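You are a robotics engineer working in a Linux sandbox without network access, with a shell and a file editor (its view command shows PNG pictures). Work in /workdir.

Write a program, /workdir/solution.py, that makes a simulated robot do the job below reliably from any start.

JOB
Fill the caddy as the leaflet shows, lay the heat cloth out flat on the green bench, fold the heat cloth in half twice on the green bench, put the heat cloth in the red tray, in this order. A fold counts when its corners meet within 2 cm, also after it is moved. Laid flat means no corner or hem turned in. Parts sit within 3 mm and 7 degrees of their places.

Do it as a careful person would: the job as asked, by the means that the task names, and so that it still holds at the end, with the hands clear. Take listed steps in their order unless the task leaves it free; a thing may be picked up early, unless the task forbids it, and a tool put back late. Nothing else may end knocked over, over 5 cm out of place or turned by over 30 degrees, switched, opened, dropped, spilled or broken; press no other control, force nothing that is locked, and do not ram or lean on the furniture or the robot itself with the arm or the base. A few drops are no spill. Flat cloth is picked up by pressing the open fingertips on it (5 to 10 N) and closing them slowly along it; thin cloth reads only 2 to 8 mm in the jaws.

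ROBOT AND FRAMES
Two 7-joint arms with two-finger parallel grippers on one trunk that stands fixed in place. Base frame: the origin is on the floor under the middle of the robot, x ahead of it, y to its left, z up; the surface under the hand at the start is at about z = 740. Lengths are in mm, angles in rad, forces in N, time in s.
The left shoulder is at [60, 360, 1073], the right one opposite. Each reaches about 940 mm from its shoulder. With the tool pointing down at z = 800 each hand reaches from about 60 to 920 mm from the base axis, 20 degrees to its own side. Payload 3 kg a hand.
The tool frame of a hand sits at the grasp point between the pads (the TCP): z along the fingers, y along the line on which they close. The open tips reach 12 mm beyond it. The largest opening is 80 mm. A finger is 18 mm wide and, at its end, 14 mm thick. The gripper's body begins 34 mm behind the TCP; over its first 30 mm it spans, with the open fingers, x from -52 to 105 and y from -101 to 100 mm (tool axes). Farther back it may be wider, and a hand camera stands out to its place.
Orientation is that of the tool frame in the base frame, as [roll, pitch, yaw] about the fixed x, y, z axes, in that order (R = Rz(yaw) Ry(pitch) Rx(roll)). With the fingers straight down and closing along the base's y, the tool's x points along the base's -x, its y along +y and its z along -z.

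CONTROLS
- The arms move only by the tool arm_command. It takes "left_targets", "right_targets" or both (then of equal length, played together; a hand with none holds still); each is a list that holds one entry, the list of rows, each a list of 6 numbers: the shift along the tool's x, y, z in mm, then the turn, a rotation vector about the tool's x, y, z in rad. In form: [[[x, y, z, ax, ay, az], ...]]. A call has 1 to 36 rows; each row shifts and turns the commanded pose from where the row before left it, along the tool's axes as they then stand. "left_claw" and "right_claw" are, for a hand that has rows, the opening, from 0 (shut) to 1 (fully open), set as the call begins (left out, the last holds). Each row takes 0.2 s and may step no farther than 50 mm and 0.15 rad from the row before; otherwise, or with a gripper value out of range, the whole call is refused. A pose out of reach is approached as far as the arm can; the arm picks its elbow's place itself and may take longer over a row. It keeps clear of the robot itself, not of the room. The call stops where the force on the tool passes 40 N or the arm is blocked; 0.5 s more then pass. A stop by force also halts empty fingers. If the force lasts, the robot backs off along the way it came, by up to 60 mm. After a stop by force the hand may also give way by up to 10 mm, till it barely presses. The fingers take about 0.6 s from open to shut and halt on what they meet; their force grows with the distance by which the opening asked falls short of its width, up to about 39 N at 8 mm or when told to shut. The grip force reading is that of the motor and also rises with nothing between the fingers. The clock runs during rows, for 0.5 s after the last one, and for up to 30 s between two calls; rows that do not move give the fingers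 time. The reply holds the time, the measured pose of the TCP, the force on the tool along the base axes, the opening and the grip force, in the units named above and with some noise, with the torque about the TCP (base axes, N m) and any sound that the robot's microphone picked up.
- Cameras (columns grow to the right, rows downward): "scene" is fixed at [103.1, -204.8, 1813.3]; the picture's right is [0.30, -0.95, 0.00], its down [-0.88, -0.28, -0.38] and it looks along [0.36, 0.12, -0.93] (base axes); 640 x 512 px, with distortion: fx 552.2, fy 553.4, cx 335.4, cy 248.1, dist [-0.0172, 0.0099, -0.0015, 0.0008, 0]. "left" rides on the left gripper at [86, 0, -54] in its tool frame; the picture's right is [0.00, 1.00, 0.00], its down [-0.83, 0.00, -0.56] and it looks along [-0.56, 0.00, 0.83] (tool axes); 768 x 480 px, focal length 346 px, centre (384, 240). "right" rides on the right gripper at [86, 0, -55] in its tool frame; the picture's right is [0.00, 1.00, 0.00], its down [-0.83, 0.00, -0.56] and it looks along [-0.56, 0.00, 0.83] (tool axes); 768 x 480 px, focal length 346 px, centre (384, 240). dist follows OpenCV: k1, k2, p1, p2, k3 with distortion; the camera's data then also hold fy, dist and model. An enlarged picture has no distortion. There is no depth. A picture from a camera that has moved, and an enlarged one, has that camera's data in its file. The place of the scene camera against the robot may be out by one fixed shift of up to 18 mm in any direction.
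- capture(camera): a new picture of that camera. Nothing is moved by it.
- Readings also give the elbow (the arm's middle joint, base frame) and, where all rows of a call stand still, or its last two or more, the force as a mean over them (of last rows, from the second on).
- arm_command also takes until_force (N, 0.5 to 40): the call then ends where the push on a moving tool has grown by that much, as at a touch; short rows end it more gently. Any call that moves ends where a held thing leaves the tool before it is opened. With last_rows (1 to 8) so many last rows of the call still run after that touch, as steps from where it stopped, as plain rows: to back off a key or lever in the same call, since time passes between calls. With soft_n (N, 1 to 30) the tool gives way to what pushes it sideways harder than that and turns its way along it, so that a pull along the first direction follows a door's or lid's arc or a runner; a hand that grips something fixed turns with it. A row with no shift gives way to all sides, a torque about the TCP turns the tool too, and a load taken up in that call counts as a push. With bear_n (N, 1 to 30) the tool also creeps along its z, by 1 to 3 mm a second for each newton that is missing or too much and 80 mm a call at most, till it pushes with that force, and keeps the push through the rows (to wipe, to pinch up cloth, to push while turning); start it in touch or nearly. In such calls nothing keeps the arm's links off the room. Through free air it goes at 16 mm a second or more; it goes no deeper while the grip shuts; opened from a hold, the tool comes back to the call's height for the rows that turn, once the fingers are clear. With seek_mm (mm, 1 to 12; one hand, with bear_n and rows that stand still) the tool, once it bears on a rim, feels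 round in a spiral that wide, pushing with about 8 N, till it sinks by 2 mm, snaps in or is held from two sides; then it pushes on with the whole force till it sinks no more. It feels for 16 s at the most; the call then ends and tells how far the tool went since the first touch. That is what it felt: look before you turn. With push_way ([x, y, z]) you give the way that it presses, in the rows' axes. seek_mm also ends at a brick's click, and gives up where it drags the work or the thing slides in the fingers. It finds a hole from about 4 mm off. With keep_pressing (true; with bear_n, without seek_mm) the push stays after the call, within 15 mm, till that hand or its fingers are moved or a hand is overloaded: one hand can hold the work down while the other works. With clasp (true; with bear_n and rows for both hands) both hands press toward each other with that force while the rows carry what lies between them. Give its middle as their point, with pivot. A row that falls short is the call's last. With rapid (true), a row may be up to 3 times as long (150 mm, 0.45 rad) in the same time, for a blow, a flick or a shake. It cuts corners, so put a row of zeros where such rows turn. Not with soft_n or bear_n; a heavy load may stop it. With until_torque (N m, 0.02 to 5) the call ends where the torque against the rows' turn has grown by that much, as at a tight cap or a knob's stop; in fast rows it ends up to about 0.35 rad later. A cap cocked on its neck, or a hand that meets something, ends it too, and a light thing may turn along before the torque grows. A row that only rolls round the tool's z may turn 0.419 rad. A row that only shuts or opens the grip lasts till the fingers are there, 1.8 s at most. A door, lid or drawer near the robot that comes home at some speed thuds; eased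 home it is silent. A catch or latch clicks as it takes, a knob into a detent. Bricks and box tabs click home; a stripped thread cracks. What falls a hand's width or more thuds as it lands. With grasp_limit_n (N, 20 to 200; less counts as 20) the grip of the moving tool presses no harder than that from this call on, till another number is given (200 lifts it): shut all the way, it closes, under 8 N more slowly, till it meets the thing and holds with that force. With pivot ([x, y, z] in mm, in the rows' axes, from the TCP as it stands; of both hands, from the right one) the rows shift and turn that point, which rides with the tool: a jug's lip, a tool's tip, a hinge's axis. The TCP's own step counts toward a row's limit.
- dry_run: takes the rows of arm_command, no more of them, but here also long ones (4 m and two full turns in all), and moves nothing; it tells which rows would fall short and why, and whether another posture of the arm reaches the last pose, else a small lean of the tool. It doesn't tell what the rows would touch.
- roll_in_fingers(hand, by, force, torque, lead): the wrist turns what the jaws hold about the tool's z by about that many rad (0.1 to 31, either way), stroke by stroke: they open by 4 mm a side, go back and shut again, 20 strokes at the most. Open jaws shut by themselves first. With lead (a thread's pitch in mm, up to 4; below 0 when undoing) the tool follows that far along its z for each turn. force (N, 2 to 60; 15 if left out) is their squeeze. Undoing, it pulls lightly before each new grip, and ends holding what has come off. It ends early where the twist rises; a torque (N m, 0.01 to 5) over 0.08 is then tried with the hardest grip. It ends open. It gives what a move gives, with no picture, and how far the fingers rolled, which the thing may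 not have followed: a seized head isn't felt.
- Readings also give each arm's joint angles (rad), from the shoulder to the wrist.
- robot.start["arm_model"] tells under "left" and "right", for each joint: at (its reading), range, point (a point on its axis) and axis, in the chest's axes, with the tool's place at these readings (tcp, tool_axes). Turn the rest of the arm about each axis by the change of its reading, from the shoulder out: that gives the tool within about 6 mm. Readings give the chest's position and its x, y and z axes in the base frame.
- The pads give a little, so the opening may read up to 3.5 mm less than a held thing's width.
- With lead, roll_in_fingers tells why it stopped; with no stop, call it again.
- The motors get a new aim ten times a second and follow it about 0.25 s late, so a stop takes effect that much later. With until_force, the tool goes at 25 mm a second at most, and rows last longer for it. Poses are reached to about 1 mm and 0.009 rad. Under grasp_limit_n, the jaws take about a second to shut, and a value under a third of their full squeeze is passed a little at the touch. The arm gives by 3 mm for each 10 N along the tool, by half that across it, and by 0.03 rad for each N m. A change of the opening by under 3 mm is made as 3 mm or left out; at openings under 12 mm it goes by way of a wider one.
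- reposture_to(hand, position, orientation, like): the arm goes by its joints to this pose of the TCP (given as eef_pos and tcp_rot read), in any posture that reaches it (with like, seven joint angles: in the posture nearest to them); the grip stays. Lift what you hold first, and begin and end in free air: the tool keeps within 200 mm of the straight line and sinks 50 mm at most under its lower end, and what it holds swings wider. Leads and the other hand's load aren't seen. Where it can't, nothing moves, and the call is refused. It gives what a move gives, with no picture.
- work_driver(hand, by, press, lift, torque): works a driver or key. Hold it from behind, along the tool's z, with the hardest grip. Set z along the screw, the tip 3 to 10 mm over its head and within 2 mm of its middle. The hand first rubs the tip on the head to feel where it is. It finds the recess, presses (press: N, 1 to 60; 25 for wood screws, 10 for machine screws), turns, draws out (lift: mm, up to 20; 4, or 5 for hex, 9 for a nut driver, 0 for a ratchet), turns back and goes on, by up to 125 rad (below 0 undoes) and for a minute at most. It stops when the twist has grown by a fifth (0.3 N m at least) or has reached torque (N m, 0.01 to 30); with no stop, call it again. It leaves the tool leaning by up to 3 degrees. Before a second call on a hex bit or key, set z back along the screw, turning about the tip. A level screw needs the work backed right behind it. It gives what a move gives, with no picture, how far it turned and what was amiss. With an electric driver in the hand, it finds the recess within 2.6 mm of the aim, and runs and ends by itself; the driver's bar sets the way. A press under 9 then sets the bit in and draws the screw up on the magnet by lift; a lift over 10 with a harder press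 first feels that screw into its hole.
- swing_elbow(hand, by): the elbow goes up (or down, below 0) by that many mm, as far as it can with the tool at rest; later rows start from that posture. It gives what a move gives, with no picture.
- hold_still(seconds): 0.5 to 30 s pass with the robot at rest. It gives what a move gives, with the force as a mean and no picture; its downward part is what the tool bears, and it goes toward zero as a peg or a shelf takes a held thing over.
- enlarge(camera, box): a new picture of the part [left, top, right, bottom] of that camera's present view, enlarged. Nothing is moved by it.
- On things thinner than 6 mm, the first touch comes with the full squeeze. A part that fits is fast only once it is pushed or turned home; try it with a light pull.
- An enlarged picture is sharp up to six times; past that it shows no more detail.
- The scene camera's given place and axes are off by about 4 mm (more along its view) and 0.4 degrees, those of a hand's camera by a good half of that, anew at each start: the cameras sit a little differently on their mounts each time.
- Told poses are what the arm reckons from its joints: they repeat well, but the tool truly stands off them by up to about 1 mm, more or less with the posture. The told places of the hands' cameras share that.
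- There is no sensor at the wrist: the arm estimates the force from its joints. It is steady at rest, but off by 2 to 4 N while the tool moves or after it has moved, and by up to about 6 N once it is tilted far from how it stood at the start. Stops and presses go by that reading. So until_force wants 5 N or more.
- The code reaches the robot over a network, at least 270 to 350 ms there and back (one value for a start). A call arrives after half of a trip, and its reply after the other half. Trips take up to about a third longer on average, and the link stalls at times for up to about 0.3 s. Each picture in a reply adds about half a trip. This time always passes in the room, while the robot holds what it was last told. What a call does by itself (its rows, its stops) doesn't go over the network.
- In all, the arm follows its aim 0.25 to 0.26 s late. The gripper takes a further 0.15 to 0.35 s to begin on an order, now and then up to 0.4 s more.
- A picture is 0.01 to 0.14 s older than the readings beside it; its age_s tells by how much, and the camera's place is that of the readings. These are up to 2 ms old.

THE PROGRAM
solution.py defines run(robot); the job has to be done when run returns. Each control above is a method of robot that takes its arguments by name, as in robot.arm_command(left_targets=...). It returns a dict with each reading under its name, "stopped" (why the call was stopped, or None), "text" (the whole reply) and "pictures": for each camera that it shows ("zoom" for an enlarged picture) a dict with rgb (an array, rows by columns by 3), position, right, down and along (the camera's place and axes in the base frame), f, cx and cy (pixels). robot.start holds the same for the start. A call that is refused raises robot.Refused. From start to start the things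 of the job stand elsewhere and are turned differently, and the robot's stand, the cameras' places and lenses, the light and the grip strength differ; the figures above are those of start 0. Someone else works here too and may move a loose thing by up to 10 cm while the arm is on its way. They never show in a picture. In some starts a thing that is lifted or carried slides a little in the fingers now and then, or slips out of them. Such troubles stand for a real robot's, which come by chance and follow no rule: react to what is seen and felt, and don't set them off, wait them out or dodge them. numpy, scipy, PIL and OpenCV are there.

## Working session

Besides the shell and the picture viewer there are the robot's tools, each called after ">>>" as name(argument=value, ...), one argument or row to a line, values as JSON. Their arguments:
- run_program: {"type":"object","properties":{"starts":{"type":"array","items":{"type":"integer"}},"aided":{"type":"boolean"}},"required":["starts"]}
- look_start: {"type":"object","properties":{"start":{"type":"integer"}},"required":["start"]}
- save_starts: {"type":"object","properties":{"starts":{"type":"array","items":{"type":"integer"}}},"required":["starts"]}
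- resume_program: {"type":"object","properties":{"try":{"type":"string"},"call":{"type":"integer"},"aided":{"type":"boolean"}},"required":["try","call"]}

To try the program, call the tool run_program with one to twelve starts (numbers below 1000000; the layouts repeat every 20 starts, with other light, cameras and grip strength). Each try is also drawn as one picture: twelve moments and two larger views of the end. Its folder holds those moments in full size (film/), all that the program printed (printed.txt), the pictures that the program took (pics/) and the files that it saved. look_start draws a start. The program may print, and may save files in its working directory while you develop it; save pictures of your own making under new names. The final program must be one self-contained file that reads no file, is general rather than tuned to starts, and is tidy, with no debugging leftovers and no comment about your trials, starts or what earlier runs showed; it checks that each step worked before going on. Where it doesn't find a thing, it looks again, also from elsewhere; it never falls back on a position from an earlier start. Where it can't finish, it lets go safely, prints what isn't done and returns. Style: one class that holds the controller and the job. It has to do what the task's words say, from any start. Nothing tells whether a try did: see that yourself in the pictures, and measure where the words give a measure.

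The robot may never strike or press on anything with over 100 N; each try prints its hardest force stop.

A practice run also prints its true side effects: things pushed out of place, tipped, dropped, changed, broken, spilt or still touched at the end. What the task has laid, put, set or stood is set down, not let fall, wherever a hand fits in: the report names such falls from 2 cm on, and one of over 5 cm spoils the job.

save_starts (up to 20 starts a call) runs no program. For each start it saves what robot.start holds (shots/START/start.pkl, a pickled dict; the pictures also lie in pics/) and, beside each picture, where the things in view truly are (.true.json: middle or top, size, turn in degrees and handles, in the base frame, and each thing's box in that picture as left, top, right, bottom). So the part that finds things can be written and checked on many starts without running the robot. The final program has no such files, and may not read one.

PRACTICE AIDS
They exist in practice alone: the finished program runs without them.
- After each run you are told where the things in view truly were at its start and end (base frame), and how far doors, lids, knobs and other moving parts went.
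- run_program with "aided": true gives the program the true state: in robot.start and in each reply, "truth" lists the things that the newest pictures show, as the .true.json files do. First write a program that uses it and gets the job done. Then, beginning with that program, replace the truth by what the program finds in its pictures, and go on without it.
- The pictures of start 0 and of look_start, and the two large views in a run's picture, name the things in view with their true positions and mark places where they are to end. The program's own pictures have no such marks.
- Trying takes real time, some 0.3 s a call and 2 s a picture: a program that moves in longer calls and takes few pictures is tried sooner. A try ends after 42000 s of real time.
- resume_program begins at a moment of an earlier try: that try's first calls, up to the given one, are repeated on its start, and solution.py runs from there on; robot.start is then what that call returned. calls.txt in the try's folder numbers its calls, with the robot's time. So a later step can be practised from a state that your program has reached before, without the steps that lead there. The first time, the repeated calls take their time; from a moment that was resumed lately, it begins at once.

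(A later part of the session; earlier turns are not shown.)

View /workdir/v/m.png

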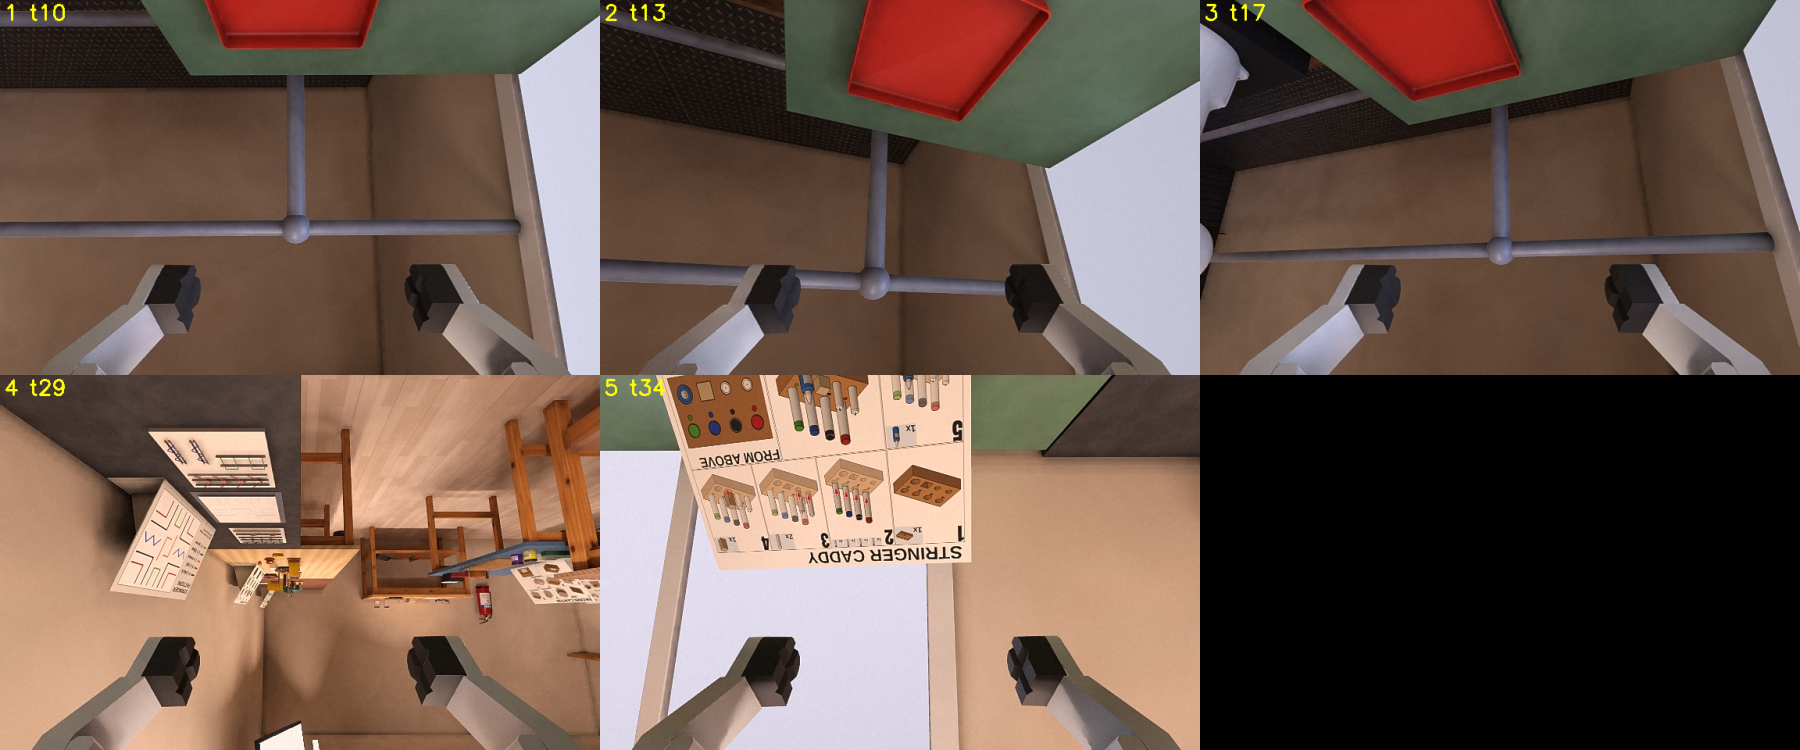

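```bash
cd /workdir && cat src/30_cloth_vision.py src/35_cloth_plans.py
```

```text
# ---------------------------------------------------------------- seeing the cloth

CLOTH = 330.0
CLOTH_TOP = BENCH + 1.5


def height_map(views, cells):
    """The height of the surface over each cell, from where the grain of the views agrees best."""
    def smooth(image, width):
        return cv2.GaussianBlur(image, (0, 0), width)

    grains = []
    for view in views:
        grey = np.log(view.rgb.mean(-1) + 10)
        grain = smooth(grey, 0.8) - smooth(grey, 3.0)
        grains.append(np.dstack([grain / np.sqrt(smooth(grain ** 2, 3.0) + 1e-5), view.free]))
    levels = np.r_[np.arange(-3, 15, 1.0), np.arange(15, 70, 2.0)]
    agreement = []
    for level in levels:
        seen = [sample(view, grain, at(cells, BENCH + level)) for view, grain in zip(views, grains)]
        pairs = [(one[..., 1] * other[..., 1], one[..., 0] * other[..., 0]) for one, other in combinations(seen, 2)]
        agreement.append(smooth(sum(free * match for free, match in pairs), 3.0)
                         / np.maximum(smooth(sum(free for free, _ in pairs), 3.0), 0.5))
    return np.float32(levels[np.argmax(agreement, 0)]), np.max(agreement, 0)


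def outline_of(mask, cells, spacing=2.0):
    """The border of a mask as evenly spaced points, counterclockwise."""
    border = max(cv2.findContours(np.uint8(mask), cv2.RETR_EXTERNAL, cv2.CHAIN_APPROX_NONE)[0], key=len)[:, 0]
    points = cells[border[:, 1], border[:, 0]]
    points = sum(np.roll(points, shift, 0) * weight for shift, weight in ((-1, 0.25), (0, 0.5), (1, 0.25)))
    if cv2.contourArea(np.float32(points), oriented=True) < 0:
        points = points[::-1]
    lengths = np.r_[0, np.cumsum(norm(np.diff(points, axis=0)))]
    return np.column_stack([np.interp(np.arange(0, lengths[-1], spacing), lengths, axis) for axis in points.T])


def find_cloth(views, cells, allowed):
    """The cloth as the views show it: its mask, heights, outline and share of its full area. Or None."""
    step = cells[1, 0, 0] - cells[0, 0, 0]
    colour, _ = blend(views, 'cloth', at(cells, CLOTH_TOP))
    mask = largest(opened(binary_fill_holes((colour > 0.6) & allowed), 2 / step))
    if mask.sum() * step ** 2 < 0.05 * CLOTH ** 2:
        return None
    heights = cv2.medianBlur(height_map(views, cells)[0], 5)
    return Record(cells=cells, mask=mask, heights=heights, outline=outline_of(mask, cells),
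                  centre=cells[mask].mean(0), share=mask.sum() * step ** 2 / CLOTH ** 2)


def value_at(cloth, values, points):
    """The values of a map of the cloth's cells at points."""
    indices = (points - cloth.cells[0, 0]) / (cloth.cells[1, 0, 0] - cloth.cells[0, 0, 0])
    return map_coordinates(np.float32(values), np.moveaxis(indices, -1, 0), order=1)


def height_near(cloth, place, radius, percentile=70):
    near = cloth.mask & (norm(cloth.cells - place) < radius)
    return float(np.percentile(cloth.heights[near], percentile)) if near.any() else 0.0


def meeting(first, second):
    """Where two lines meet, each given by a point and a direction."""
    normal = across(second[1])
    slope = first[1] @ normal
    return first[0] + first[1] * ((second[0] - first[0]) @ normal) / (slope if abs(slope) > 1e-6 else 1e-6)


def find_tips(cloth):
    """The tips of the cloth's outline, each with its two hems and how much it looks like a true corner."""
    outline = cloth.outline
    back, ahead = (np.roll(outline, shift, 0) - outline for shift in (11, -11))
    angles = (bearing(back.T) - bearing(ahead.T)) % 360
    tips = []
    for index in np.flatnonzero((angles == minimum_filter1d(angles, 21, mode='wrap')) & (angles < 150)):
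        arms = [outline[(index + way * np.arange(4, 19)) % len(outline)] for way in (1, -1)]
        lines = [(arm.mean(0), unit(arm[-5:].mean(0) - arm[:5].mean(0))) for arm in arms]
        bend = max(np.ptp((arm - point) @ across(way)) for arm, (point, way) in zip(arms, lines))
        blunt = norm(meeting(*lines) - outline[index])
        inward = heading(bearing(ahead[index]) + angles[index] / 2)
        height = height_near(cloth, outline[index] + inward * 14, 14)
        likeness = (np.interp(angles[index], (30, 75, 103, 125, 150), (0.7, 1, 1, 0.4, 0.2))
                    * np.interp(height, (4, 10, 25), (1, 0.6, 0.35)) * np.interp(bend, (2, 8), (1, 0.6))
                    * np.interp(blunt, (3, 9), (1, 0.6)))
        tips.append(Record(place=meeting(*lines) if blunt < 4 else outline[index], hems=[way for _, way in lines],
                           inward=inward, angle=angles[index], height=height, bend=bend, blunt=blunt,
                           likeness=likeness))
    return tips


def fit_quadrangle(outline):
    """The corners, counterclockwise, of the four-sided shape that an outline follows."""
    corners = cv2.boxPoints(cv2.minAreaRect(np.float32(outline))).astype(float)
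    if cv2.contourArea(np.float32(corners), oriented=True) < 0:
        corners = corners[::-1]
    for reach in (25, 8, 4):
        lines = []
        for start, end in zip(corners, np.roll(corners, -1, 0)):
            way, length = unit(end - start), norm(end - start)
            along, inside = (outline - start) @ way, (outline - start) @ across(way)
            near = (along > 20) & (along < length - 20) & (np.abs(inside) < reach)
            slope, offset = np.polyfit(along[near], inside[near], 1) if near.sum() > 20 else (0, 0)
            lines.append((start + across(way) * offset, unit(way + across(way) * slope)))
        corners = np.array([meeting(lines[index - 1], lines[index]) for index in range(4)])
    return corners


def find_flaws(cloth):
    """Where the cloth falls short of a full square or stands up, likeliest first.

    Each flaw has its place on the outline, the way out from there, and how far the cloth is missing.
    Of two opposite hems, the one that is turned in is the thicker.
    """
    outline, tree = cloth.outline, KDTree(cloth.outline)
    corners = fit_quadrangle(outline)
    sides = np.roll(corners, -1, 0) - corners
    lacks = np.maximum(CLOTH + 3 - norm(sides), 0)
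    shares = np.linspace(0.15, 0.85, 15)[:, None]
    flaws = []
    for index, (corner, side) in enumerate(zip(corners, sides)):
        hem = corner + side * shares - across(unit(side)) * np.interp(shares, (0, 1), lacks[[index - 1, index - 3]])
        for points, limit in ((corner[None], 8), (hem, 13)):
            depths, nearest = tree.query(points)
            raised_by = [height_near(cloth, place, 14) - 9 for place in outline[nearest]]
            depths = np.maximum(depths * (value_at(cloth, cloth.mask, points) < 0.5), raised_by)
            if depths.max() > limit:
                weights = np.cumsum(depths ** 3)
                middle = np.searchsorted(weights, weights[-1] / 2)
                place = outline[nearest[middle]]
                way = unit(points[middle] - place + 10 * unit(points.mean(0) - corners.mean(0)))
                flaws.append(Record(place=place, way=way, depth=depths[middle],
                                    height=height_near(cloth, place - way * 8, 20)))
    flaws = [flaw for flaw in flaws if flaw.height > 4.5 or not any(
        flaw.way @ other.way < -0.95 and other.height >= flaw.height + 2 for other in flaws)]
    return sorted(flaws, key=lambda flaw: -flaw.depth * min(flaw.height + 1, 8))


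# ---------------------------------------------------------------- planning for the cloth
# A pinch has a place, an opening, and the direction along which it raises a ridge of cloth.

FINGERTIP = np.array([0.0, 0.0, 12.0])
OUTWARD = {'left': -90.0, 'right': 90.0}  # yaws at which the hands face each other, cameras outward
HANG = 1120.0   # height from which the cloth hangs free
INSET = 15.0    # how far from a side of the cloth the fingers take it


def tip_pinch(cloth, tip, toward):
    """The pinch for a tip of the outline. A flat or blunt one is taken by its hem, others from both sides."""
    side = 1 if tip.hems[0] @ unit(toward - tip.place) > tip.hems[1] @ unit(toward - tip.place) else -1
    hem = tip.hems[side < 0]
    inward = across(hem) * side
    flat = max(tip.height, height_near(cloth, tip.place + hem * INSET + inward * 41, 9)) < 6
    if flat and 70 < tip.angle < 115 and tip.bend < 4:
        kind = np.random.choice(list('AC')); over, roll = dict(A=(-2, 2), B=(-2, 3.2), C=(5, 0), D=(10, 0))[kind]
        return Record(place=tip.place + hem * INSET + inward * (18 + over), along=bearing(hem), opening=36, roll=roll * side, kind=kind)
    if tip.angle > 118:
        along = across(tip.inward) * np.sign(across(tip.inward) @ (toward - tip.place))
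        return Record(place=tip.place + tip.inward * 18, along=bearing(along), opening=44,
                      roll=3.0 * np.sign(across(along) @ tip.inward), kind='blunt')
    middle = tip.place + tip.inward * np.interp(tip.angle, (45, 118), (26, 16))
    offsets = np.arange(-34.0, 35)
    covered = offsets[value_at(cloth, cloth.mask, middle + across(tip.inward) * offsets[:, None]) > 0.5]
    low, high = covered.min(initial=0), covered.max(initial=0)
    return Record(place=middle + across(tip.inward) * (low + high) / 2, along=bearing(tip.inward),
                  opening=np.clip(high - low + 18, 36, 76), roll=0.0, kind='straddle')


def hand_points(pose):
    """Points on the bulky parts of a hand."""
    body = [(x, y, -z) for x in (-27, 27) for y in range(-100, 101, 25) for z in (35, 100)]
    rest = [(x, 0, -z) for x in (-52, 106) for z in (48, 100)] + [(*point, -180) for point in ring(58, 12)[0]]
    return pose[:3] + orientation(pose).apply(body + rest)


def bench_poses(hand, place, yaw, roll, opening, points):
    """The poses with the fingertips on the bench that are in reach and clear, best first, with their costs."""
    poses = np.array([
        pose_with(FINGERTIP, at(place, BENCH + np.abs(np.sin(np.radians([pitch, roll]))) @ (9, opening / 2 + 12)),
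                  tool_pose(place, 0, yaw, pitch, roll)) for pitch in (0, -8, 8, -16, 16, -24, 24, 32)])
    poses = poses[np.maximum(strain(hand, poses), strain(hand, raised(poses, 900))) < 0]
    rooms = clearance(poses, opening, points[norm(points[:, :2] - place) < 300], closing=True) if len(poses) else []
    return sorted(((pose, 0.25 * abs(pose[4]) + 0.7 * max(15 - room, 0))
                   for pose, room in zip(poses, rooms) if room > 5), key=lambda each: each[1])


def bench_pose(*arguments):
    """The best of these poses, or None, with its cost."""
    return next(iter(bench_poses(*arguments)), (None, np.inf))


def air_pose(hand, place, height, yaw):
    """A pose in the air, leaning no more than the arm's reach needs."""
    leans = sorted(product(range(-40, 41, 10), repeat=2), key=lambda lean: np.hypot(*lean))
    poses = np.array([tool_pose(place, height, yaw, *lean) for lean in leans])
    return poses[np.maximum(strain(hand, poses), 0).argmin()]


def facing(station):
    """The poses of hands that face each other at a station: (x, y, height, direction, distance)."""
    x, y, height, angle, span = station
    return {hand: air_pose(hand, (x, y) - heading(angle + yaw) * span / 2, height, angle + yaw)
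            for hand, yaw in OUTWARD.items()}


def pinch_plans(pinches, points):
    """Ways to make one or two pinches, best first: the pose of each hand, its pinch, and a cost."""
    plans = []
    for hands in (['left', 'right'], ['right', 'left']):
        held = dict(zip(hands, pinches))
        options = []
        for hand, pinch in held.items():
            other = held.get(OTHER[hand])
            line = bearing(other.place - pinch.place) if other else pinch.along
            natural = OUTWARD[hand] + wrap(line - OUTWARD[hand]) + wrap(pinch.along - line)
            options.append([
                [(pose, cost + 0.08 * abs(turn) * bool(other) + 4 * (wrap(line - OUTWARD[hand] + 20) / 90) ** 2)
                 for pose, cost in bench_poses(hand, pinch.place, natural + turn, pinch.roll * (-1 if turn else 1),
                                               pinch.opening, points)] for turn in (0, -180, 180)])
        for leans in product(*options):
            for choice in sorted(product(*leans), key=lambda choice: sum(cost for _, cost in choice)):
                poses, costs = zip(*choice)
                if len(poses) == 1 or clearance(poses[0], 80, hand_points(poses[1]))[0] > 20:
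                    plans.append(Record(poses=dict(zip(hands, poses)), pinches=held, cost=sum(costs)))
                    break
    return sorted(plans, key=lambda plan: plan.cost)


def pair_worth(cloth, first, second):
    """How likely two tips are to be the two ends of one hem."""
    span = second.place - first.place
    one_sided = abs(np.sign((cloth.cells[cloth.mask] - first.place) @ across(span)).mean())
    return (first.likeness + second.likeness + 0.5 * one_sided
            + np.interp(norm(span), (140, 290, 340, 360), (0, 0.6, 0.6, -0.4)))


def spreading_plans(cloth, tips, points):
    """Ways to take the cloth by two tips, or else by one, best first."""
    pairs = sorted(((pair_worth(cloth, *pair), pair) for pair in combinations(tips, 2)
                    if norm(pair[0].place - pair[1].place) > 140), key=lambda each: -each[0])
    plans = []
    for worth, (first, second) in pairs[:8]:
        for plan in pinch_plans([tip_pinch(cloth, first, second.place), tip_pinch(cloth, second, first.place)], points)[:3]:
            plan.cost -= 50 * worth
            plans.append(plan)
    for tip in tips:
        for plan in pinch_plans([tip_pinch(cloth, tip, cloth.centre)], points)[:2]:
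            plan.cost -= 50 * tip.likeness
            plans.append(plan)
    return sorted(plans, key=lambda plan: plan.cost)


def stroke_plans(cloth, flaw, points):
    """Ways to stroke outward over a flaw, best first; if it can, the other hand pins the cloth meanwhile."""
    start, end = flaw.place - flaw.way * (flaw.depth + 26), flaw.place + flaw.way * (flaw.depth + 14)
    inside = cloth.cells[grown(cloth.mask, -20)]
    plans = []
    for distance in (170, 220, None):
        spots = [end] + ([inside[norm(inside - start + flaw.way * distance).argmin()]] if distance else [])
        tips = [Record(place=spot, along=bearing(flaw.way * side), opening=0, roll=0.0, kind='stroke')
                for spot, side in zip(spots, (-1, 1))]
        for plan in pinch_plans(tips, points)[:3]:
            plan.hand, *others = plan.poses
            plan.stroke = np.r_[end - start, 0, 0, 0, 0]
            plan.poses[plan.hand] = plan.poses[plan.hand] - plan.stroke + (0, 0, 4.4, 0, 0, 0)
            plan.cost += 0 if distance else 100
            if all(clearance(plan.poses[plan.hand], 0, hand_points(plan.poses[other]))[0] > 20 for other in others):
                plans.append(plan)
    return sorted(plans, key=lambda plan: plan.cost)


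def fold_plans(cloth, layers, points):
    """Ways to pinch both ends of the line along which the cloth is to be folded, best first.

    The half that ends below takes the longer way round the bend at the fingers, so it gets more length.
    """
    corners = fit_quadrangle(cloth.outline)
    middles = (corners + np.roll(corners, -1, 0)) / 2
    inset, opening, lead = {1: (INSET, 40, 2.0), 2: (20, 56, 8.0)}[layers]
    plans = []
    for ends in (middles[::2], middles[1::2]):
        if layers == 1 or norm(ends[1] - ends[0]) < 0.75 * CLOTH:
            plans += pinch_plans([Record(place=end + unit(other - end) * inset, along=bearing(other - end),
                                         opening=opening, roll=0.0, kind=f'F{layers}')
                                  for end, other in (ends, ends[::-1])], points)
    for plan in plans:
        ahead = unit(across(plan.poses['right'] - plan.poses['left']))
        plan.poses = {hand: pose - np.r_[ahead * lead, 0, 0, 0, 0] for hand, pose in plan.poses.items()}
    return sorted(plans, key=lambda plan: plan.cost)


def resting_places(room_at, width, wish):
    """Poses at which a cloth of half length and that width can be laid, those near a wished one first."""
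    centres = grid((310, -330), (800, 200), 20).reshape(-1, 2)
    area = np.vstack([ring(1.0, 40, square=True)[0], (0, 0)]) * (CLOTH / 4 + 20, width / 2) - (20, 0)
    found = []
    for angle in wish[2] + np.arange(-60, 31, 15):
        room = room_at(centres[:, None] + turned(area, angle)).min(1)
        costs = (0.1 * norm(centres - wish[:2]) + 0.3 * abs(angle - wish[2])
                 + np.interp(room, (-200, 15, 35, 70), (700, 40, 8, 0)))
        found += [(cost, np.append(centre, angle)) for cost, centre in zip(costs, centres)]
    return [pose for _, pose in sorted(found, key=lambda each: each[0])[:150]]


def work_square(room_at, points):
    """The pose at which the spread cloth has most room while both hands reach its corners, and that room."""
    centres = grid((330, -330), (800, 200), 10).reshape(-1, 2)
    area = np.vstack([ring(1.0, 56, square=True)[0], grid((-1, -1), (1.1, 1.1), 0.4).reshape(-1, 2)]) * CLOTH / 2
    spots = {hand: np.array([(-1, y), (1, y)]) * (CLOTH / 2 - INSET) for hand, y in (('left', 1), ('right', -1))}
    found = []
    for angle in range(-30, 31, 5):
        room = room_at(centres[:, None] + turned(area, angle)).min(1)
        cost = 0.2 * abs(angle) + np.interp(room, (-200, 15, 35, 70), (700, 25, 5, 0))
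        for hand, corners in spots.items():
            level = norm(centres[:, None] + turned(corners, angle) - SHOULDERS[hand][:2])
            cost += 0.15 * np.maximum(level.max(1) - 680, 0) + 0.15 * np.maximum(350 - level.min(1), 0)
        found += [(cost[index], np.append(centres[index], angle), room[index]) for index in np.argsort(cost)[:40]]

    def full_cost(candidate):
        cost, pose, _ = candidate
        return cost + sum(min(bench_pose(hand, place, OUTWARD[hand] + pose[2], 0, 40, points)[1], 40)
                          for hand, corners in spots.items() for place in placed(corners, pose))

    return min(sorted(found, key=lambda candidate: candidate[0])[:200], key=full_cost)[1:]
```

```bash
cd /workdir && cat src/40_control.py src/70_fold.py
```

```text
class Unfinished(Exception):
    """A step of the job could not be done."""


class Job:
    """The controller of both arms, and the job that it does with them."""

    def __init__(self, robot):
        self.robot = robot
        self.readings = robot.hold_still(seconds=0.5)
        self.cameras = {hand: self.camera_on(hand) for hand in SHOULDERS}
        self.bench = self.leaflet = self.tray = self.caddy = self.covered = None
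        self.loose = []    # parts that stand on the bench
        self.seated = []   # parts that stand in the caddy

    # ------------------------------------------------------------ moving

    def pose(self, hand):
        """The tool's pose, with its yaw counted on through the turns that the wrist has made."""
        turn = Rotation.from_euler('xyz', self.readings[hand + '_tcp_rot']) * DOWN.inv()
        pose = np.r_[self.readings[hand + '_eef_pos'], turn.as_euler('ZYX', degrees=True)]
        twist = np.degrees(self.readings[hand + '_joint angles'][6]) * (1 if hand == 'left' else -1)
        rough = bearing(wrist_offset(hand, pose)) + twist
        pose[3] = rough + wrap(pose[3] - rough)
        return pose

    def width(self, hand):
        return self.readings[hand + '_gripper_width']

    def force(self, hand):
        return np.array(self.readings[hand + '_wrist_force'])

    def steps(self, paths, step):
        """The hands' common way through their paths, as poses by row and hand. All end together."""
        ways = [np.vstack([self.pose(hand), path]) for hand, path in paths.items()]
        corners = np.stack([np.pad(way, ((max(map(len, ways)) - len(way), 0), (0, 0)), 'edge') for way in ways], 1)
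        poses = [corners[0]]
        for start, end in zip(corners, corners[1:]):
            turn = (orientation(start).inv() * orientation(start + (end - start) / 100)).magnitude() * 100
            count = max(norm(end[:, :3] - start[:, :3]).max() / step, turn.max() / 0.14, 0.5)
            poses.extend(np.linspace(start, end, int(np.ceil(count)) + 1)[1:])
        return np.array(poses)

    def move(self, paths, step=48.0, opening=None, rest=0, **options):
        """Lead each hand through its pose or list of poses. False if stopped or left short."""
        poses = self.steps(paths, step)
        poses = np.concatenate([poses] + [poses[-1:]] * rest)
        for first in range(0, len(poses) - 1, 36):
            command = dict(options)
            for index, hand in enumerate(paths):
                command[hand + '_targets'] = [rows_between(poses[first:first + 37, index])]
                if opening is not None:
                    command[hand + '_claw'] = (opening[hand] if isinstance(opening, dict) else opening) / 80
            self.readings = self.robot.arm_command(**command)
            goals = poses[first:first + 37][-1]
            missed = max(norm(self.pose(hand)[:3] - goal[:3]) for hand, goal in zip(paths, goals))
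            if self.readings['stopped'] or missed > 12:
                return False
        return True

    def grip(self, hands, opening, rows=1, **options):
        """Set the opening of hands that stand still, or with None keep it."""
        for hand in hands:
            options[hand + '_targets'] = [[[0.0] * 6] * rows]
            if opening is not None:
                options[hand + '_claw'] = opening / 80
        self.readings = self.robot.arm_command(**options)

    def can_follow(self, paths):
        """Whether the arms can go along these paths from where they are."""
        poses = self.steps(paths, 48.0)
        poses = poses[np.unique(np.linspace(0, len(poses) - 1, 37).astype(int))]
        rows = {hand + '_targets': [rows_between(poses[:, index])] for index, hand in enumerate(paths)}
        try:
            return 'every row is in reach' in self.robot.dry_run(**rows)['text']
        except self.robot.Refused:
            return False

    def way(self, hand, start, goal, height):
        """Poses that lead up to a height at least, across within reach, and down to a goal."""
        def slow_climb(pose, top):  # among the things on the bench the rows are short
            return [raised(pose, level) for level in np.arange(pose[2] + 22, min(top - 10, 930), 22)]

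        ends = raised([start, goal], 0)
        ends[:, 2] = np.maximum([start[2], goal[2]], height)
        count = 2 + int(max(norm(ends[1, :3] - ends[0, :3]) / 44, np.abs(ends[1, 3:] - ends[0, 3:]).sum() / 7.8))
        level = within_reach(hand, np.linspace(*ends, count))
        if self.leaflet is not None and height < LEAFLET_TOP + 40:
            if clearance(level, 60, leaflet_points(self.leaflet)).min() < 15:
                return self.way(hand, start, goal, height + 30)
        return np.vstack(slow_climb(start, ends[0, 2]) + [level] + slow_climb(goal, ends[1, 2])[::-1] + [goal])

    def travel(self, hand, goal, height, opening=None):
        """Go to a pose over the top of things, and come to rest there."""
        return self.move({hand: self.way(hand, self.pose(hand), goal, height)}, opening=opening, rest=1)

    def reach(self, hand, goal, height, opening=None):
        """Travel with an empty hand; where the arm jams, give it its usual posture and try again."""
        if not self.travel(hand, goal, height, opening):
            self.reset_posture(hand)
            if not self.travel(hand, goal, height, opening):
                raise Unfinished(f'the {hand} hand cannot get to {np.round(goal[:3])}')

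    def reset_posture(self, hand):
        self.move({hand: within_reach(hand, raised([self.pose(hand)], max(self.pose(hand)[2], 1090)))})
        home = tool_pose(SHOULDERS[hand] + (400, 0, 0), 1120)
        with suppress(self.robot.Refused):
            self.readings = self.robot.reposture_to(
                hand=hand, position=home[:3].tolist(), orientation=orientation(home).as_euler('xyz').tolist(),
                like=[0.1, 0.0, 0.1, 2.2, 0.0, 1.0, 0.2])

    # ------------------------------------------------------------ looking

    def tool(self, hand):
        return self.pose(hand)[:3], orientation(self.pose(hand))

    def camera_on(self, hand):
        """How a hand's camera sits on its tool."""
        view = make_view(self.robot.capture(camera=hand)['pictures'][hand], self.tool(hand), self.width(hand))
        tcp, turn = self.tool(hand)
        return Record(offset=turn.inv().apply(view.position - tcp), axes=turn.inv().as_matrix() @ view.axes,
                      focal=view.focal, centre=view.centre, size=np.array(view.rgb.shape[1::-1]),
                      error=np.zeros(6), cast=None)

    def look(self, hand, target=None, half=0.0):
        """A view of a hand's camera: all of it, or enlarged to a half width around a target."""
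        camera, (tcp, turn) = self.cameras[hand], self.tool(hand)
        if target is None:
            picture = self.robot.capture(camera=hand)['pictures'][hand]
        else:
            local = (turn.inv().apply(target - tcp) - camera.offset) @ camera.axes
            size = np.minimum(camera.size * half * camera.focal / local[2] / camera.size[1], camera.size / 2)
            middle = np.clip(camera.centre + camera.focal * local[:2] / local[2], size, camera.size - size)
            frame = np.r_[middle - size, middle + size].round().astype(int).tolist()
            picture = self.robot.enlarge(camera=hand, box=frame)['pictures']['zoom']
        view = make_view(picture, (tcp, turn), self.width(hand))
        view.cast = camera.cast
        mount(view, camera.error)
        return view

    def look_from(self, place, height, pitch=34.0, yaw=0.0, target=None, half=0.0, hand='left'):
        """A view with a hand's camera at a place; a pitch of 34 makes it look straight down."""
        self.park(OTHER[hand])
        pose = pose_with(self.cameras[hand].offset, at(place, height), tool_pose(place, 0, yaw, pitch))
        self.reach(hand, within_reach(hand, pose[None])[0], min(pose[2], 1060), opening=80)
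        return self.look(hand, target, half)

    def park(self, hand):
        if norm(self.pose(hand)[:3] - PARKED[hand][:3]) > 20:
            self.reach(hand, PARKED[hand], 1000, opening=80)

    def things(self, but=None):
        """Points on each thing that rises high above the bench."""
        return ([caddy_points(self.caddy), leaflet_points(self.leaflet)]
                + [part_points(part.name, part.pose) for part in self.loose if part is not but]
                + [part_points(part.name, self.hole_pose(part.hole), HOLE_FLOOR) for part in self.seated])

    def obstacles(self, but=None):
        return np.vstack(self.things(but) + [tray_points(self.tray)])

    # ------------------------------------------------------------ folding the cloth

    def pinch_layers(self, plan, layers):
        """Pinch through all layers. Where fewer come, open the fingers under pressure and try again."""
        waiting = dict(plan.poses)
        self.note('kinds', {hand: pinch.kind for hand, pinch in plan.pinches.items()})
        for press in (7, 10, 14):
            held = self.pinch(waiting, dict.fromkeys(waiting, 4 * layers), press)
            waiting = {hand: pose for hand, pose in waiting.items()
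                       if hand not in held or self.width(hand) < 1.55 * layers}
            if not waiting:
                return True
            for hand in waiting:
                self.grip([hand], plan.pinches[hand].opening, rows=3, bear_n=5)
        self.release(list(plan.poses))
        return False

    def carried(self, stations):
        """The paths of both hands, moved as one, through stations (x, y, rise, direction)."""
        middle, angle, _ = self.line()
        paths = {}
        for hand in SHOULDERS:
            pose = self.pose(hand)
            paths[hand] = np.array([
                np.r_[placed(pose[:2] - middle, (x, y, turn - angle)), pose[2:] + (rise, turn - angle, 0, 0)]
                for x, y, rise, turn in stations])
        return paths

    def fold(self, cloth, layers):
        """Fold the cloth in half: lift it by its middle line and lay the hanging halves down together.

        Gives the pose at which it was laid, which points at the crease; None if that failed.
        """
        plan = self.approach(fold_plans(cloth, layers, self.obstacles()))
        self.show(cloth, plan, f'FOLD {layers}')
        if plan is None or not self.pinch_layers(plan, layers):
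            return None
        middle, angle, _ = self.line()
        wish = (470, -20, 30) if layers == 1 else (470, -80, angle)
        for place in resting_places(self.free_room, CLOTH / layers, np.array(wish)):
            stations = [(*middle, 196, angle)] + [(*placed((65 - run, 0), place), rise, place[2])
                                                  for run, rise in ((220, 196), (220, 171), (20, 8), (0, 4))]
            paths = self.carried(stations)
            if all(strain(hand, path).max() < 0 and clearance(path[2:], 40, self.obstacles()).min() > 8
                   for hand, path in paths.items()) and self.can_follow(paths):
                break
        else:
            self.release(list(SHOULDERS))
            return None
        self.note('fold to', place)
        for part, step, rest in ((slice(0, 1), 22, 0), (slice(1, 3), 30, 4), (slice(3, 5), 35, 0)):
            self.move({hand: path[part] for hand, path in paths.items()}, step=step, rest=rest)
            self.note('folding', [self.width(h) for h in SHOULDERS], self.truth())
            if not all(map(self.has_cloth, SHOULDERS)):
                for hand in filter(self.has_cloth, SHOULDERS):
                    self.lay_with_one(hand)
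                return None
        self.release(list(SHOULDERS), 30)
        return place

    def is_folded(self, cloth, layers):
        corners = fit_quadrangle(cloth.outline)
        sides = norm(np.roll(corners, -1, 0) - corners)
        self.note('FOLDED', layers, sides, self.truth())
        return np.sort(sides)[1] < 200 and (np.sort(sides)[2] > 300 if layers == 2 else sides.max() < 200)

    def stow(self, cloth, crease):
        """Take the folded cloth by the middle of its last crease and draw it into the tray."""
        corners = fit_quadrangle(cloth.outline)
        middles = (corners + np.roll(corners, -1, 0)) / 2
        index = (middles @ heading(crease)).argmax()
        along = unit(corners[index - 3] - corners[index])
        pinch = Record(place=middles[index] + across(along) * 18, along=bearing(along), opening=40, roll=0.0, kind='spine')
        plan = self.approach([plan for plan in pinch_plans([pinch], self.obstacles()) if 'right' in plan.poses])
        self.show(cloth, plan, 'STOW')
        if plan is None or not self.pinch_layers(plan, 3):
            return False
        start, crease = self.pose('right'), bearing(-across(along))
        toward = bearing(self.tray[:2] - start[:2])
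        angle = toward + wrap(self.tray[2] - toward, 90)
        path = [raised(start, 800), start + np.r_[heading(crease) * 30, 100, 0, 0, 0]] + [
            tool_pose(placed((72 - run, 0), (*self.tray[:2], angle)), height, start[3] + wrap(angle - crease))
            for run, height in ((130, 865), (15, 772), (0, 766))]
        for part in (path[:2], path[2:3], path[3:]):
            self.move({'right': part}, step=22)
            self.note('stowing', self.width('right'), self.truth())
            if not self.has_cloth('right'):
                return False
        self.release(['right'], 30)
        return True

    def slide_tray(self, goal):
        """Push the tray sideways to a place, by its right wall, with the open fingers."""
        shift = turned(goal - self.tray[:2], -self.tray[2])[1]
        touch = -113 - np.sign(shift) * 11
        start, end, clear = (tool_pose(placed((0, touch + y), self.tray), BENCH + 26, self.tray[2] + 90)
                             for y in (-np.sign(shift) * 20, shift, shift - np.sign(shift) * 8))
        self.reach('right', raised(start, 830), 950, 70)
        self.move({'right': [start, end, clear]}, step=8)
        self.rise(['right'])
        self.see_tray()
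        self.note('tray', self.tray, goal)

    def tidy_cloth(self):
        """Spread the cloth, fold it twice and put it in the tray. After a mishap, spread it anew."""
        self.see_tray()
        home = self.tray[:2]
        if work_square(self.free_room, self.obstacles())[1] < 32:
            self.slide_tray(placed((0, -90), self.tray))
        self.square, room = work_square(self.free_room, self.obstacles())
        self.note('square', self.square, room, self.tray)
        for _ in range(1):
            cloth = self.spread_cloth(12)
            save_state(self)
            for layers in (1, 2):
                place = self.fold(cloth, layers)
                cloth = place is not None and self.see_cloth(place[:2])
                if not (cloth and self.is_folded(cloth, 2 * layers)):
                    if cloth: self.show(cloth, None, 'BAD')
                    break
            else:
                if self.stow(cloth, place[2]):
                    if norm(self.tray[:2] - home) > 20:
                        self.slide_tray(home)
                    cloth = self.see_cloth(self.tray[:2])
                    self.show(cloth, None, 'TRAY')
                    if self.is_folded(cloth, 4):
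                        return
        raise Unfinished('the cloth is not folded and in the tray')
```

```bash
cd /workdir && cat src/60_cloth.py dev/hooks.py
```

```text
    # ------------------------------------------------------------ handling the cloth

    def free_room(self, cells):
        """How far places are from the things on the bench and from its edge."""
        return np.minimum(self.room_at(cells), -gap(self.bench, cells))

    def spot_cloth(self):
        """The rough place of the cloth, from wide views."""
        cells = grid((150, -700), (1000, 700), 5)
        views = [self.look_from(place, 1230) for place in ((520, 150), (520, -80))]
        for view, thing in product(views, self.things()):
            hide(view, thing)
        mask = largest(heap(views, cells) & (gap(self.bench, cells) < -10))
        return cells[mask].mean(0) if mask.any() else self.tray[:2]

    def see_tray(self):
        """Measure the tray's place again, with the right camera."""
        views = [self.look_from(self.tray[:2] + shift, 1230, hand='right') for shift in ((30, 250), (30, 0))]
        self.cameras['right'].cast = views[0].cast = views[1].cast = colour_cast(views)
        self.tray = find_tray(views, self.bench)

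    def see_cloth(self, place):
        """The cloth from three places above it. Follows it if it is not where it was expected."""
        for _ in range(4):
            hand, yaw = ('left', 70) if norm(place - self.tray[:2]) > 170 else ('right', -70)
            views = [self.look_from(place + turned(offset, yaw), 1230, 34, yaw, at(place, BENCH), 235, hand)
                     for offset in ((105, -60), (105, 60), (30, 0))]
            for view, thing in product(views, self.things()):
                hide(view, thing)
            cells = grid(place - 260, place + 260, 1.25)
            cloth = find_cloth(views, cells, gap(self.bench, cells) < -3)
            self.note('cloth', cloth and (cloth.centre, cloth.share))
            if cloth is None:
                place = self.spot_cloth()
                continue
            cloth.views = views
            middle = (cloth.outline.min(0) + cloth.outline.max(0)) / 2
            if norm(middle - place) < 20 or norm(cloth.outline - place).max() < 250:
                break
            place = middle
        if cloth is None:
            raise Unfinished('the cloth was not found')
        return cloth

    def has_cloth(self, hand):
        return 0.9 < self.width(hand) < 25 and self.readings[hand + '_finger_force'] > 2.5

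    def approach(self, plans):
        """Bring the open hands over the pinches of the first plan that the arms can follow, and give it."""
        for hand in SHOULDERS:
            self.park(hand)
        for plan in plans:
            paths = {hand: self.way(hand, self.pose(hand), raised(pose, 880), 960) for hand, pose in plan.poses.items()}
            if self.can_follow({hand: np.vstack([paths[hand], pose]) for hand, pose in plan.poses.items()}):
                if self.move(paths, opening={hand: pinch.opening for hand, pinch in plan.pinches.items()}, rest=1):
                    return plan
                for hand in SHOULDERS:
                    self.park(hand)
        return None

    def touch(self, poses, heights):
        """Lower hands over the cloth's heights to their poses on the bench, the last bit slowly."""
        def above(rises):
            return {hand: [pose + (0, 0, rise, 0, 0, 0) for rise in rises(hand)] for hand, pose in poses.items()}

        if not self.move(above(lambda hand: [8 + heights[hand]]), step=15):
            return False
        self.move(above(lambda hand: [4, 2.8, 1.8, 0.8, 0, -0.6, -1.2]), step=4, until_force=25)
        return True

    def pinch(self, poses, heights, press=7):
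        """Press the open fingertips on the cloth and close them. Gives the hands that then hold it."""
        if not self.touch(poses, heights):
            return []
        self.note('touched', [(h, self.pose(h)[2].round(1), self.force(h)) for h in poses])
        self.grip(poses, None, rows=3, bear_n=press)
        self.note('pressed', [(h, self.pose(h)[2].round(1), self.force(h), self.tool(h)[1].inv().apply(self.readings[h + '_wrist_torque'])) for h in poses])
        self.grip(poses, 0, rows=2, bear_n=press)
        if self.readings['stopped']:
            self.note('STOP', self.readings['stopped'])
            self.grip(poses, 0, rows=2)
        self.note('pinch', [(h, self.pose(h)[2].round(1), self.width(h), self.readings[h + '_finger_force']) for h in poses])
        return [hand for hand in poses if self.has_cloth(hand)]

    def take_cloth(self, cloth, plan):
        """Make the pinches of a plan; where one misses, try a wider one further in. Gives the hands that hold."""
        poses = plan.poses
        heights = {hand: 0.6 * height_near(cloth, pose[:2], 25) for hand, pose in poses.items()}
        self.note('kinds', {hand: pinch.kind for hand, pinch in plan.pinches.items()})
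        hands = self.pinch(poses, heights)
        missed = {hand: pose for hand, pose in poses.items() if hand not in hands}
        if missed:
            self.move({hand: raised(self.pose(hand), pose[2] + 15 + heights[hand]) for hand, pose in missed.items()}, step=8)
            self.grip(missed, 50, rows=3)
            self.note('kinds', {hand: 'retry' for hand in missed})
            again = {hand: bench_pose(hand, pose[:2] + unit(cloth.centre - pose[:2]) * 22, pose[3], 0, 50, self.obstacles())[0] for hand, pose in missed.items()}
            if all(pose is not None for pose in again.values()):
                hands += self.pinch(again, heights)
        return hands

    def release(self, hands, opening=36):
        """Let go of the cloth and rise from it slowly."""
        self.grip(hands, opening, rows=2)
        self.rise(hands)

    def rise(self, hands):
        self.move({hand: [self.pose(hand) + (0, 0, 15, 0, 0, 0)] for hand in hands}, step=5)
        self.move({hand: [raised(self.pose(hand), 900)] for hand in hands}, step=22)

    def line(self):
        """The middle between the hands, the direction square to the line that joins them, and their distance."""
        left, right = self.pose('left'), self.pose('right')
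        return (left + right)[:2] / 2, bearing(left - right) - 90, norm((left - right)[:2])

    def swing(self, stations, **options):
        """Lead both hands, facing each other, through stations (x, y, height, direction, distance)."""
        middle, angle, span = self.line()
        stations = np.vstack([np.r_[middle, self.pose('left')[2], angle, span], stations])
        paths = {hand: [] for hand in SHOULDERS}
        for index, (start, end) in enumerate(zip(stations, stations[1:])):
            count = int(max(norm(end[:3] - start[:3]) / 90, abs(end[3] - start[3]) / 15)) + 1
            for share in np.arange(1, count + 1) / count:
                for hand, pose in facing(start + (end - start) * share).items():
                    if index == 0:
                        pose[3:] += (1 - share) * (self.pose(hand) - facing(start)[hand])[3:]
                    paths[hand].append(pose)
        return self.move(paths, **options)

    def lay_with_both(self, way, flip):
        """Lift the cloth by two points, stretch it, and lay it on the work square along a way (1 or -1)."""
        middle, angle, span = self.line()
        span = min(span, max(span - 20, 150))
        if not self.move({hand: raised(self.pose(hand), max(860, self.pose(hand)[2])) for hand in SHOULDERS}, step=22):
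            return
        x, y, turn = self.square
        self.swing([(*(middle + (x, y)) / 2, 1050, angle, span), (x, y, HANG, turn, span)], rest=1)
        self.note('hanging', self.line(), [(self.width(h), self.force(h)) for h in SHOULDERS])
        if not all(map(self.has_cloth, SHOULDERS)):
            return
        self.swing([(x, y, HANG, turn, 440)], step=2.5, until_force=6)
        span = self.line()[2]
        self.note('taut', span, [(self.width(h), self.force(h)) for h in SHOULDERS])
        if not all(map(self.has_cloth, SHOULDERS)):
            return
        span = min(span - 5, 330)
        ahead = heading(turn) * way
        for reach in range(125 if flip else 147, 0, -12):
            end = facing((*(self.square[:2] + ahead * reach), 0, turn, span))
            ends = {hand: bench_pose(hand, pose[:2], pose[3], 0, 40, self.obstacles())[0] for hand, pose in end.items()}
            if all(pose is not None for pose in ends.values()):
                break
        else:
            raise Unfinished('there is no room to lay the cloth out')
        end = self.square[:2] + ahead * reach
        for run in range(380, 320, -10):
            hem = np.array([end - ahead * run + across(ahead) * side for side in range(-165, 166, 33)])
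            if self.room_at(hem).min() > 5:
                break
        start = (*(end - ahead * run), 1075, turn, span)
        self.note('lay', way, reach, run)
        self.swing([(*start[:2], HANG - 15, turn, span), start], step=30, rest=3)
        paths = {hand: [] for hand in SHOULDERS}
        for share in (0.25, 0.5, 0.75):
            for hand, pose in facing((*(end - ahead * (run - (run - 10) * share)), 1075 - 310 * share, turn, span)).items():
                paths[hand].append(pose)
        for hand, pose in ends.items():
            paths[hand].append(pose + np.r_[-10 * ahead, 13, 0, 0, 0])
        if self.move(paths):
            self.move({hand: pose + (0, 0, 5, 0, 0, 0) for hand, pose in ends.items()}, step=10)
            self.note('laid', [self.width(h) for h in SHOULDERS])
            self.release(list(SHOULDERS))

    def lay_with_one(self, hand):
        """Lift the cloth by one point and lay it along a diagonal of the work square."""
        self.park(OTHER[hand])
        side = 1 if hand == 'left' else -1
        ahead = heading(self.square[2] + 45 * side)
        for reach in range(190, 0, -15):
            end = self.square[:2] + ahead * reach
            pose = bench_pose(hand, end, bearing(ahead), 0, 40, self.obstacles())[0]
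            if pose is not None:
                break
        else:
            raise Unfinished('there is no room to lay the cloth out')
        now = self.pose(hand)
        self.move({hand: raised(now, max(860, now[2]))}, step=22)
        self.move({hand: [air_pose(hand, (now[:2] + self.square[:2]) / 2, 1100, now[3]), air_pose(hand, self.square[:2], 1200, pose[3])]
                   + [air_pose(hand, end - ahead * 400, 1200, pose[3])]}, rest=3)
        self.move({hand: [air_pose(hand, end - ahead * 400 * share, 765 + 435 * share, pose[3]) for share in (0.75, 0.5, 0.25)]
                   + [pose + (0, 0, 13, 0, 0, 0)]})
        self.move({hand: pose + (0, 0, 5, 0, 0, 0)}, step=10)
        self.note('laid one', hand, self.width(hand))
        self.release([hand])

    def stroke(self, cloth, flaw):
        """Stroke outward over a flaw with shut fingers. That opens what is turned in on top."""
        plan = self.approach(stroke_plans(cloth, flaw, self.obstacles()))
        if plan is None:
            return
        self.show(cloth, plan, f'stroke {flaw.depth:.0f}')
        if self.touch(plan.poses, dict.fromkeys(plan.poses, 4)):
            self.note('pinned', [(h, self.pose(h)[2].round(1), self.force(h)) for h in plan.poses])
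            self.move({plan.hand: self.pose(plan.hand) + plan.stroke}, step=6)
            self.note('stroked', [(h, self.pose(h)[2].round(1), self.force(h)) for h in plan.poses])
        self.rise(plan.poses)

    def relay(self, cloth, flip, missed):
        """Take the cloth by its tips and lay it out, turned over if asked. False if a pinch missed."""
        tips = find_tips(cloth)
        for tip in tips:
            tip.likeness *= 0.5 ** sum(norm(tip.place - spot) < 45 for spot in missed)
        plan = self.approach(spreading_plans(cloth, tips, self.obstacles()))
        if plan is None:
            raise Unfinished('the cloth is out of reach')
        self.show(cloth, plan, ('FLIP ' if flip else '') + ' '.join(p.kind[:2] for h, p in sorted(plan.pinches.items())))
        hands = self.take_cloth(cloth, plan)
        if len(hands) < len(plan.poses) and len(missed) < 4:
            missed += [pinch.place for hand, pinch in plan.pinches.items() if hand not in hands]
            self.release(list(plan.poses))
            return False
        if len(hands) == 2:
            middle, angle, _ = self.line()
            self.lay_with_both(1 if ((middle - cloth.centre) @ heading(angle) > 0) != flip else -1, flip)
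        for hand in filter(self.has_cloth, SHOULDERS):
            self.lay_with_one(hand)
        return True

    def spread_cloth(self, rounds=30):
        """Lay the cloth out and stroke it smooth till it lies flat.

        What stroking does not open is turned in underneath; then the cloth is laid the other side up.
        """
        place, missed, stroked = self.spot_cloth(), [], []
        for _ in range(rounds):
            cloth = self.see_cloth(place)
            place, flaws = cloth.centre, find_flaws(cloth)
            self.note('flaws', [(f.place.round(), round(f.depth), round(f.height, 1)) for f in flaws])
            if not flaws:
                self.show(cloth, None, 'FLAT')
                return cloth
            nearly = cloth.share > 0.8 and max(flaw.depth for flaw in flaws) < 75
            fresh = [flaw for flaw in flaws if not any(
                norm(flaw.place - old.place) < 30 and flaw.depth > 0.7 * old.depth for old in stroked)]
            if nearly and fresh and len(stroked) < 8:
                stroked.append(fresh[0])
                self.stroke(cloth, fresh[0])
            elif self.relay(cloth, nearly, missed):
                place, missed, stroked = self.square[:2], [], []
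        raise Unfinished('the cloth could not be laid flat')


# ---- dev hooks (not in the final file)
import os, pickle, time, traceback
np.set_printoptions(precision=2, suppress=True, linewidth=200)
def _note(self, *a):
    with open('log.txt', 'a') as f: f.write(f"[{self.readings['t']:.0f}] " + ' '.join(str(np.round(x, 2) if isinstance(x, (float, np.floating)) else x) for x in a).replace('array', '').replace('np.float64', '') + '\n')
Job.note = _note
def _trace(name, show=lambda s, r, a: ''):
    f = getattr(Job, name)
    def g(self, *a, **k):
        r = f(self, *a, **k); t = show(self, r, a)
        if t is not None: self.note(name, t)
        return r
    setattr(Job, name, g)
def _odd(s, r, a):
    extra = [l for l in s.readings['text'].split('\n') if not l.startswith(('t:', 'left_', 'right_', 'stops so far', 'chest', 'left joints', 'right joints'))]
    if r is False and 'as much as was asked' not in str(extra): return (extra, [(h, s.pose(h).round(), np.atleast_2d(a[0][h])[-1].round()) for h in a[0]])
_trace('move', _odd)
_trace('can_follow', lambda s, r, a: None if r else 'no')
_trace('reset_posture')
_look = Job.look
def _keep(self, hand, *a, **k):
    v = _look(self, hand, *a, **k); self.nv = getattr(self, 'nv', 0) + 1
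    os.makedirs('views', exist_ok=True)
    pickle.dump(dict(png=cv2.imencode('.png', v.rgb.astype(np.uint8))[1], hand=hand, told=v.told, focal=v.focal, centre=v.centre, cast=v.cast, err=self.cameras[hand].error,
                     pose=self.pose(hand), poses={h: self.pose(h) for h in SHOULDERS}, width=self.width(hand), t=self.readings['t'], truth=getattr(self.robot, 'last_truth', None),
                     known={k: getattr(self, k, None) for k in ('caddy', 'leaflet', 'bench', 'tray')}), open(f'views/{self.nv:03d}.pkl', 'wb'))
    return v
Job.look = _keep
class Spy:
    def __init__(s, robot): s.r = robot; s.last_truth = None; s.Refused = robot.Refused; s.start = robot.start
    def __getattr__(s, n):
        f = getattr(s.r, n)
        def g(**k):
            r = f(**k)
            if n in ('capture', 'enlarge') and r.get('truth') is not None: s.last_truth = r['truth']
            return r
        return g
def ortho(cloth):
    pts = at(cloth.cells, BENCH + np.where(cloth.mask, cv2.GaussianBlur(cloth.heights, (0, 0), 2), 1.5))
    v = cloth.views[-1]; im = sample(v, v.rgb, pts); free = sample(v, v.free, pts) > 0.99
    for v in cloth.views[:-1]:
        im[~free] = sample(v, v.rgb, pts)[~free]; free |= sample(v, v.free, pts) > 0.99
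    im = im * 170 / np.percentile(im[cloth.mask].max(-1), 80)
    return np.ascontiguousarray(np.clip(im, 0, 255).astype(np.uint8)[::-1, ::-1])
def _show(self, cloth, plan, tag=''):
    os.makedirs('steps', exist_ok=True); self.ns = getattr(self, 'ns', 0) + 1
    im = ortho(cloth); n = im.shape[0]
    px = lambda p: tuple(int(round(n - 1 - a)) for a in ((np.asarray(p)[:2] - cloth.cells[0, 0]) / 1.25)[::-1])
    truth = [t for t in (getattr(self.robot, 'last_truth', None) or []) if 'own_corners' in t]
    pickle.dump(dict(cloth={k: v for k, v in vars(cloth).items() if k not in ('views', 'cells')}, origin=cloth.cells[0, 0], shape=cloth.cells.shape, im=cv2.imencode('.jpg', im, [1, 95])[1], truth=truth and truth[0],
                     plan=plan, view=self.nv, t=self.readings['t'], known={k: getattr(self, k, None) for k in ('caddy', 'leaflet', 'bench', 'tray', 'square')}), open(f'steps/{self.ns:02d}.pkl', 'wb'))
    for t in truth:
        for i, c in enumerate(t['own_corners']): cv2.circle(im, px(c), 3, (0, 255, 255), -1); cv2.putText(im, str(i), px(np.array(c[:2]) + (4, -4)), 0, 0.6, (0, 255, 255), 2)
    for hand, p in (plan.pinches.items() if plan else []):
        d = across(heading(p.along)) * p.opening / 2
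        cv2.line(im, px(p.place - d), px(p.place + d), (255, 0, 255) if hand == 'left' else (255, 255, 0), 2)
    if hasattr(plan, 'stroke'):
        cv2.arrowedLine(im, px(plan.poses[plan.hand]), px(plan.poses[plan.hand] + plan.stroke), (255, 0, 255) if plan.hand == 'left' else (255, 255, 0), 2)
        for h, p in plan.pinches.items(): cv2.circle(im, px(p.place), 6, (255, 0, 255) if h == 'left' else (255, 255, 0), 1)
    cv2.putText(im, f"{self.ns} t{self.readings['t']:.0f} {cloth.share:.2f} {tag}", (4, 20), 0, 0.7, (255, 255, 255), 2)
    cv2.imwrite(f'steps/{self.ns:02d}.png', im[..., ::-1])
    self.note('STEP', self.ns, truth and np.round(truth[0]['own_corners']).tolist(), plan and {h: (p.round(), round(plan.pinches[h].opening)) for h, p in plan.poses.items()})
Job.show = _show
def save_state(job): pickle.dump({k: v for k, v in vars(job).items() if k not in ('robot', 'readings')}, open('state.pkl', 'wb'))
def restore(robot, src):
    job = Job(Spy(robot)); n = os.getcwd().split('start')[-1]
    vars(job).update(pickle.load(open(f'/workdir/runs/{src}_start{n}/state.pkl', 'rb'))); job.nv = job.ns = 0
    return job
def guarded(job, f):
    try: f(job)
    except Unfinished as e: job.note('UNFINISHED', e)
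    except Exception: job.note(traceback.format_exc()); print('CRASH')
    job.note('end')
def corners_now(job):
    job.robot.capture(camera='left')
    t = [t for t in job.robot.last_truth if 'own_corners' in t]
    return np.array(t[0]['own_corners']) if t else None
_trace('grip', lambda s, r, a: (s.readings['stopped'], [(h, s.pose(h)[:3], s.force(h), s.width(h)) for h in a[0]]) if s.readings['stopped'] else None)
def _truth(self):
    t = [t for t in (self.robot.capture(camera='scene').get('truth') or []) if 'own_corners' in t] if self.robot.start.get('truth') else []
    if not t: return None
    c = np.array(t[0]['own_corners']); d = sorted(round(float(norm(a - b))) for a, b in combinations(c, 2))
    return c.astype(int).tolist(), d, t[0]['lies_open']
Job.truth = _truth
```

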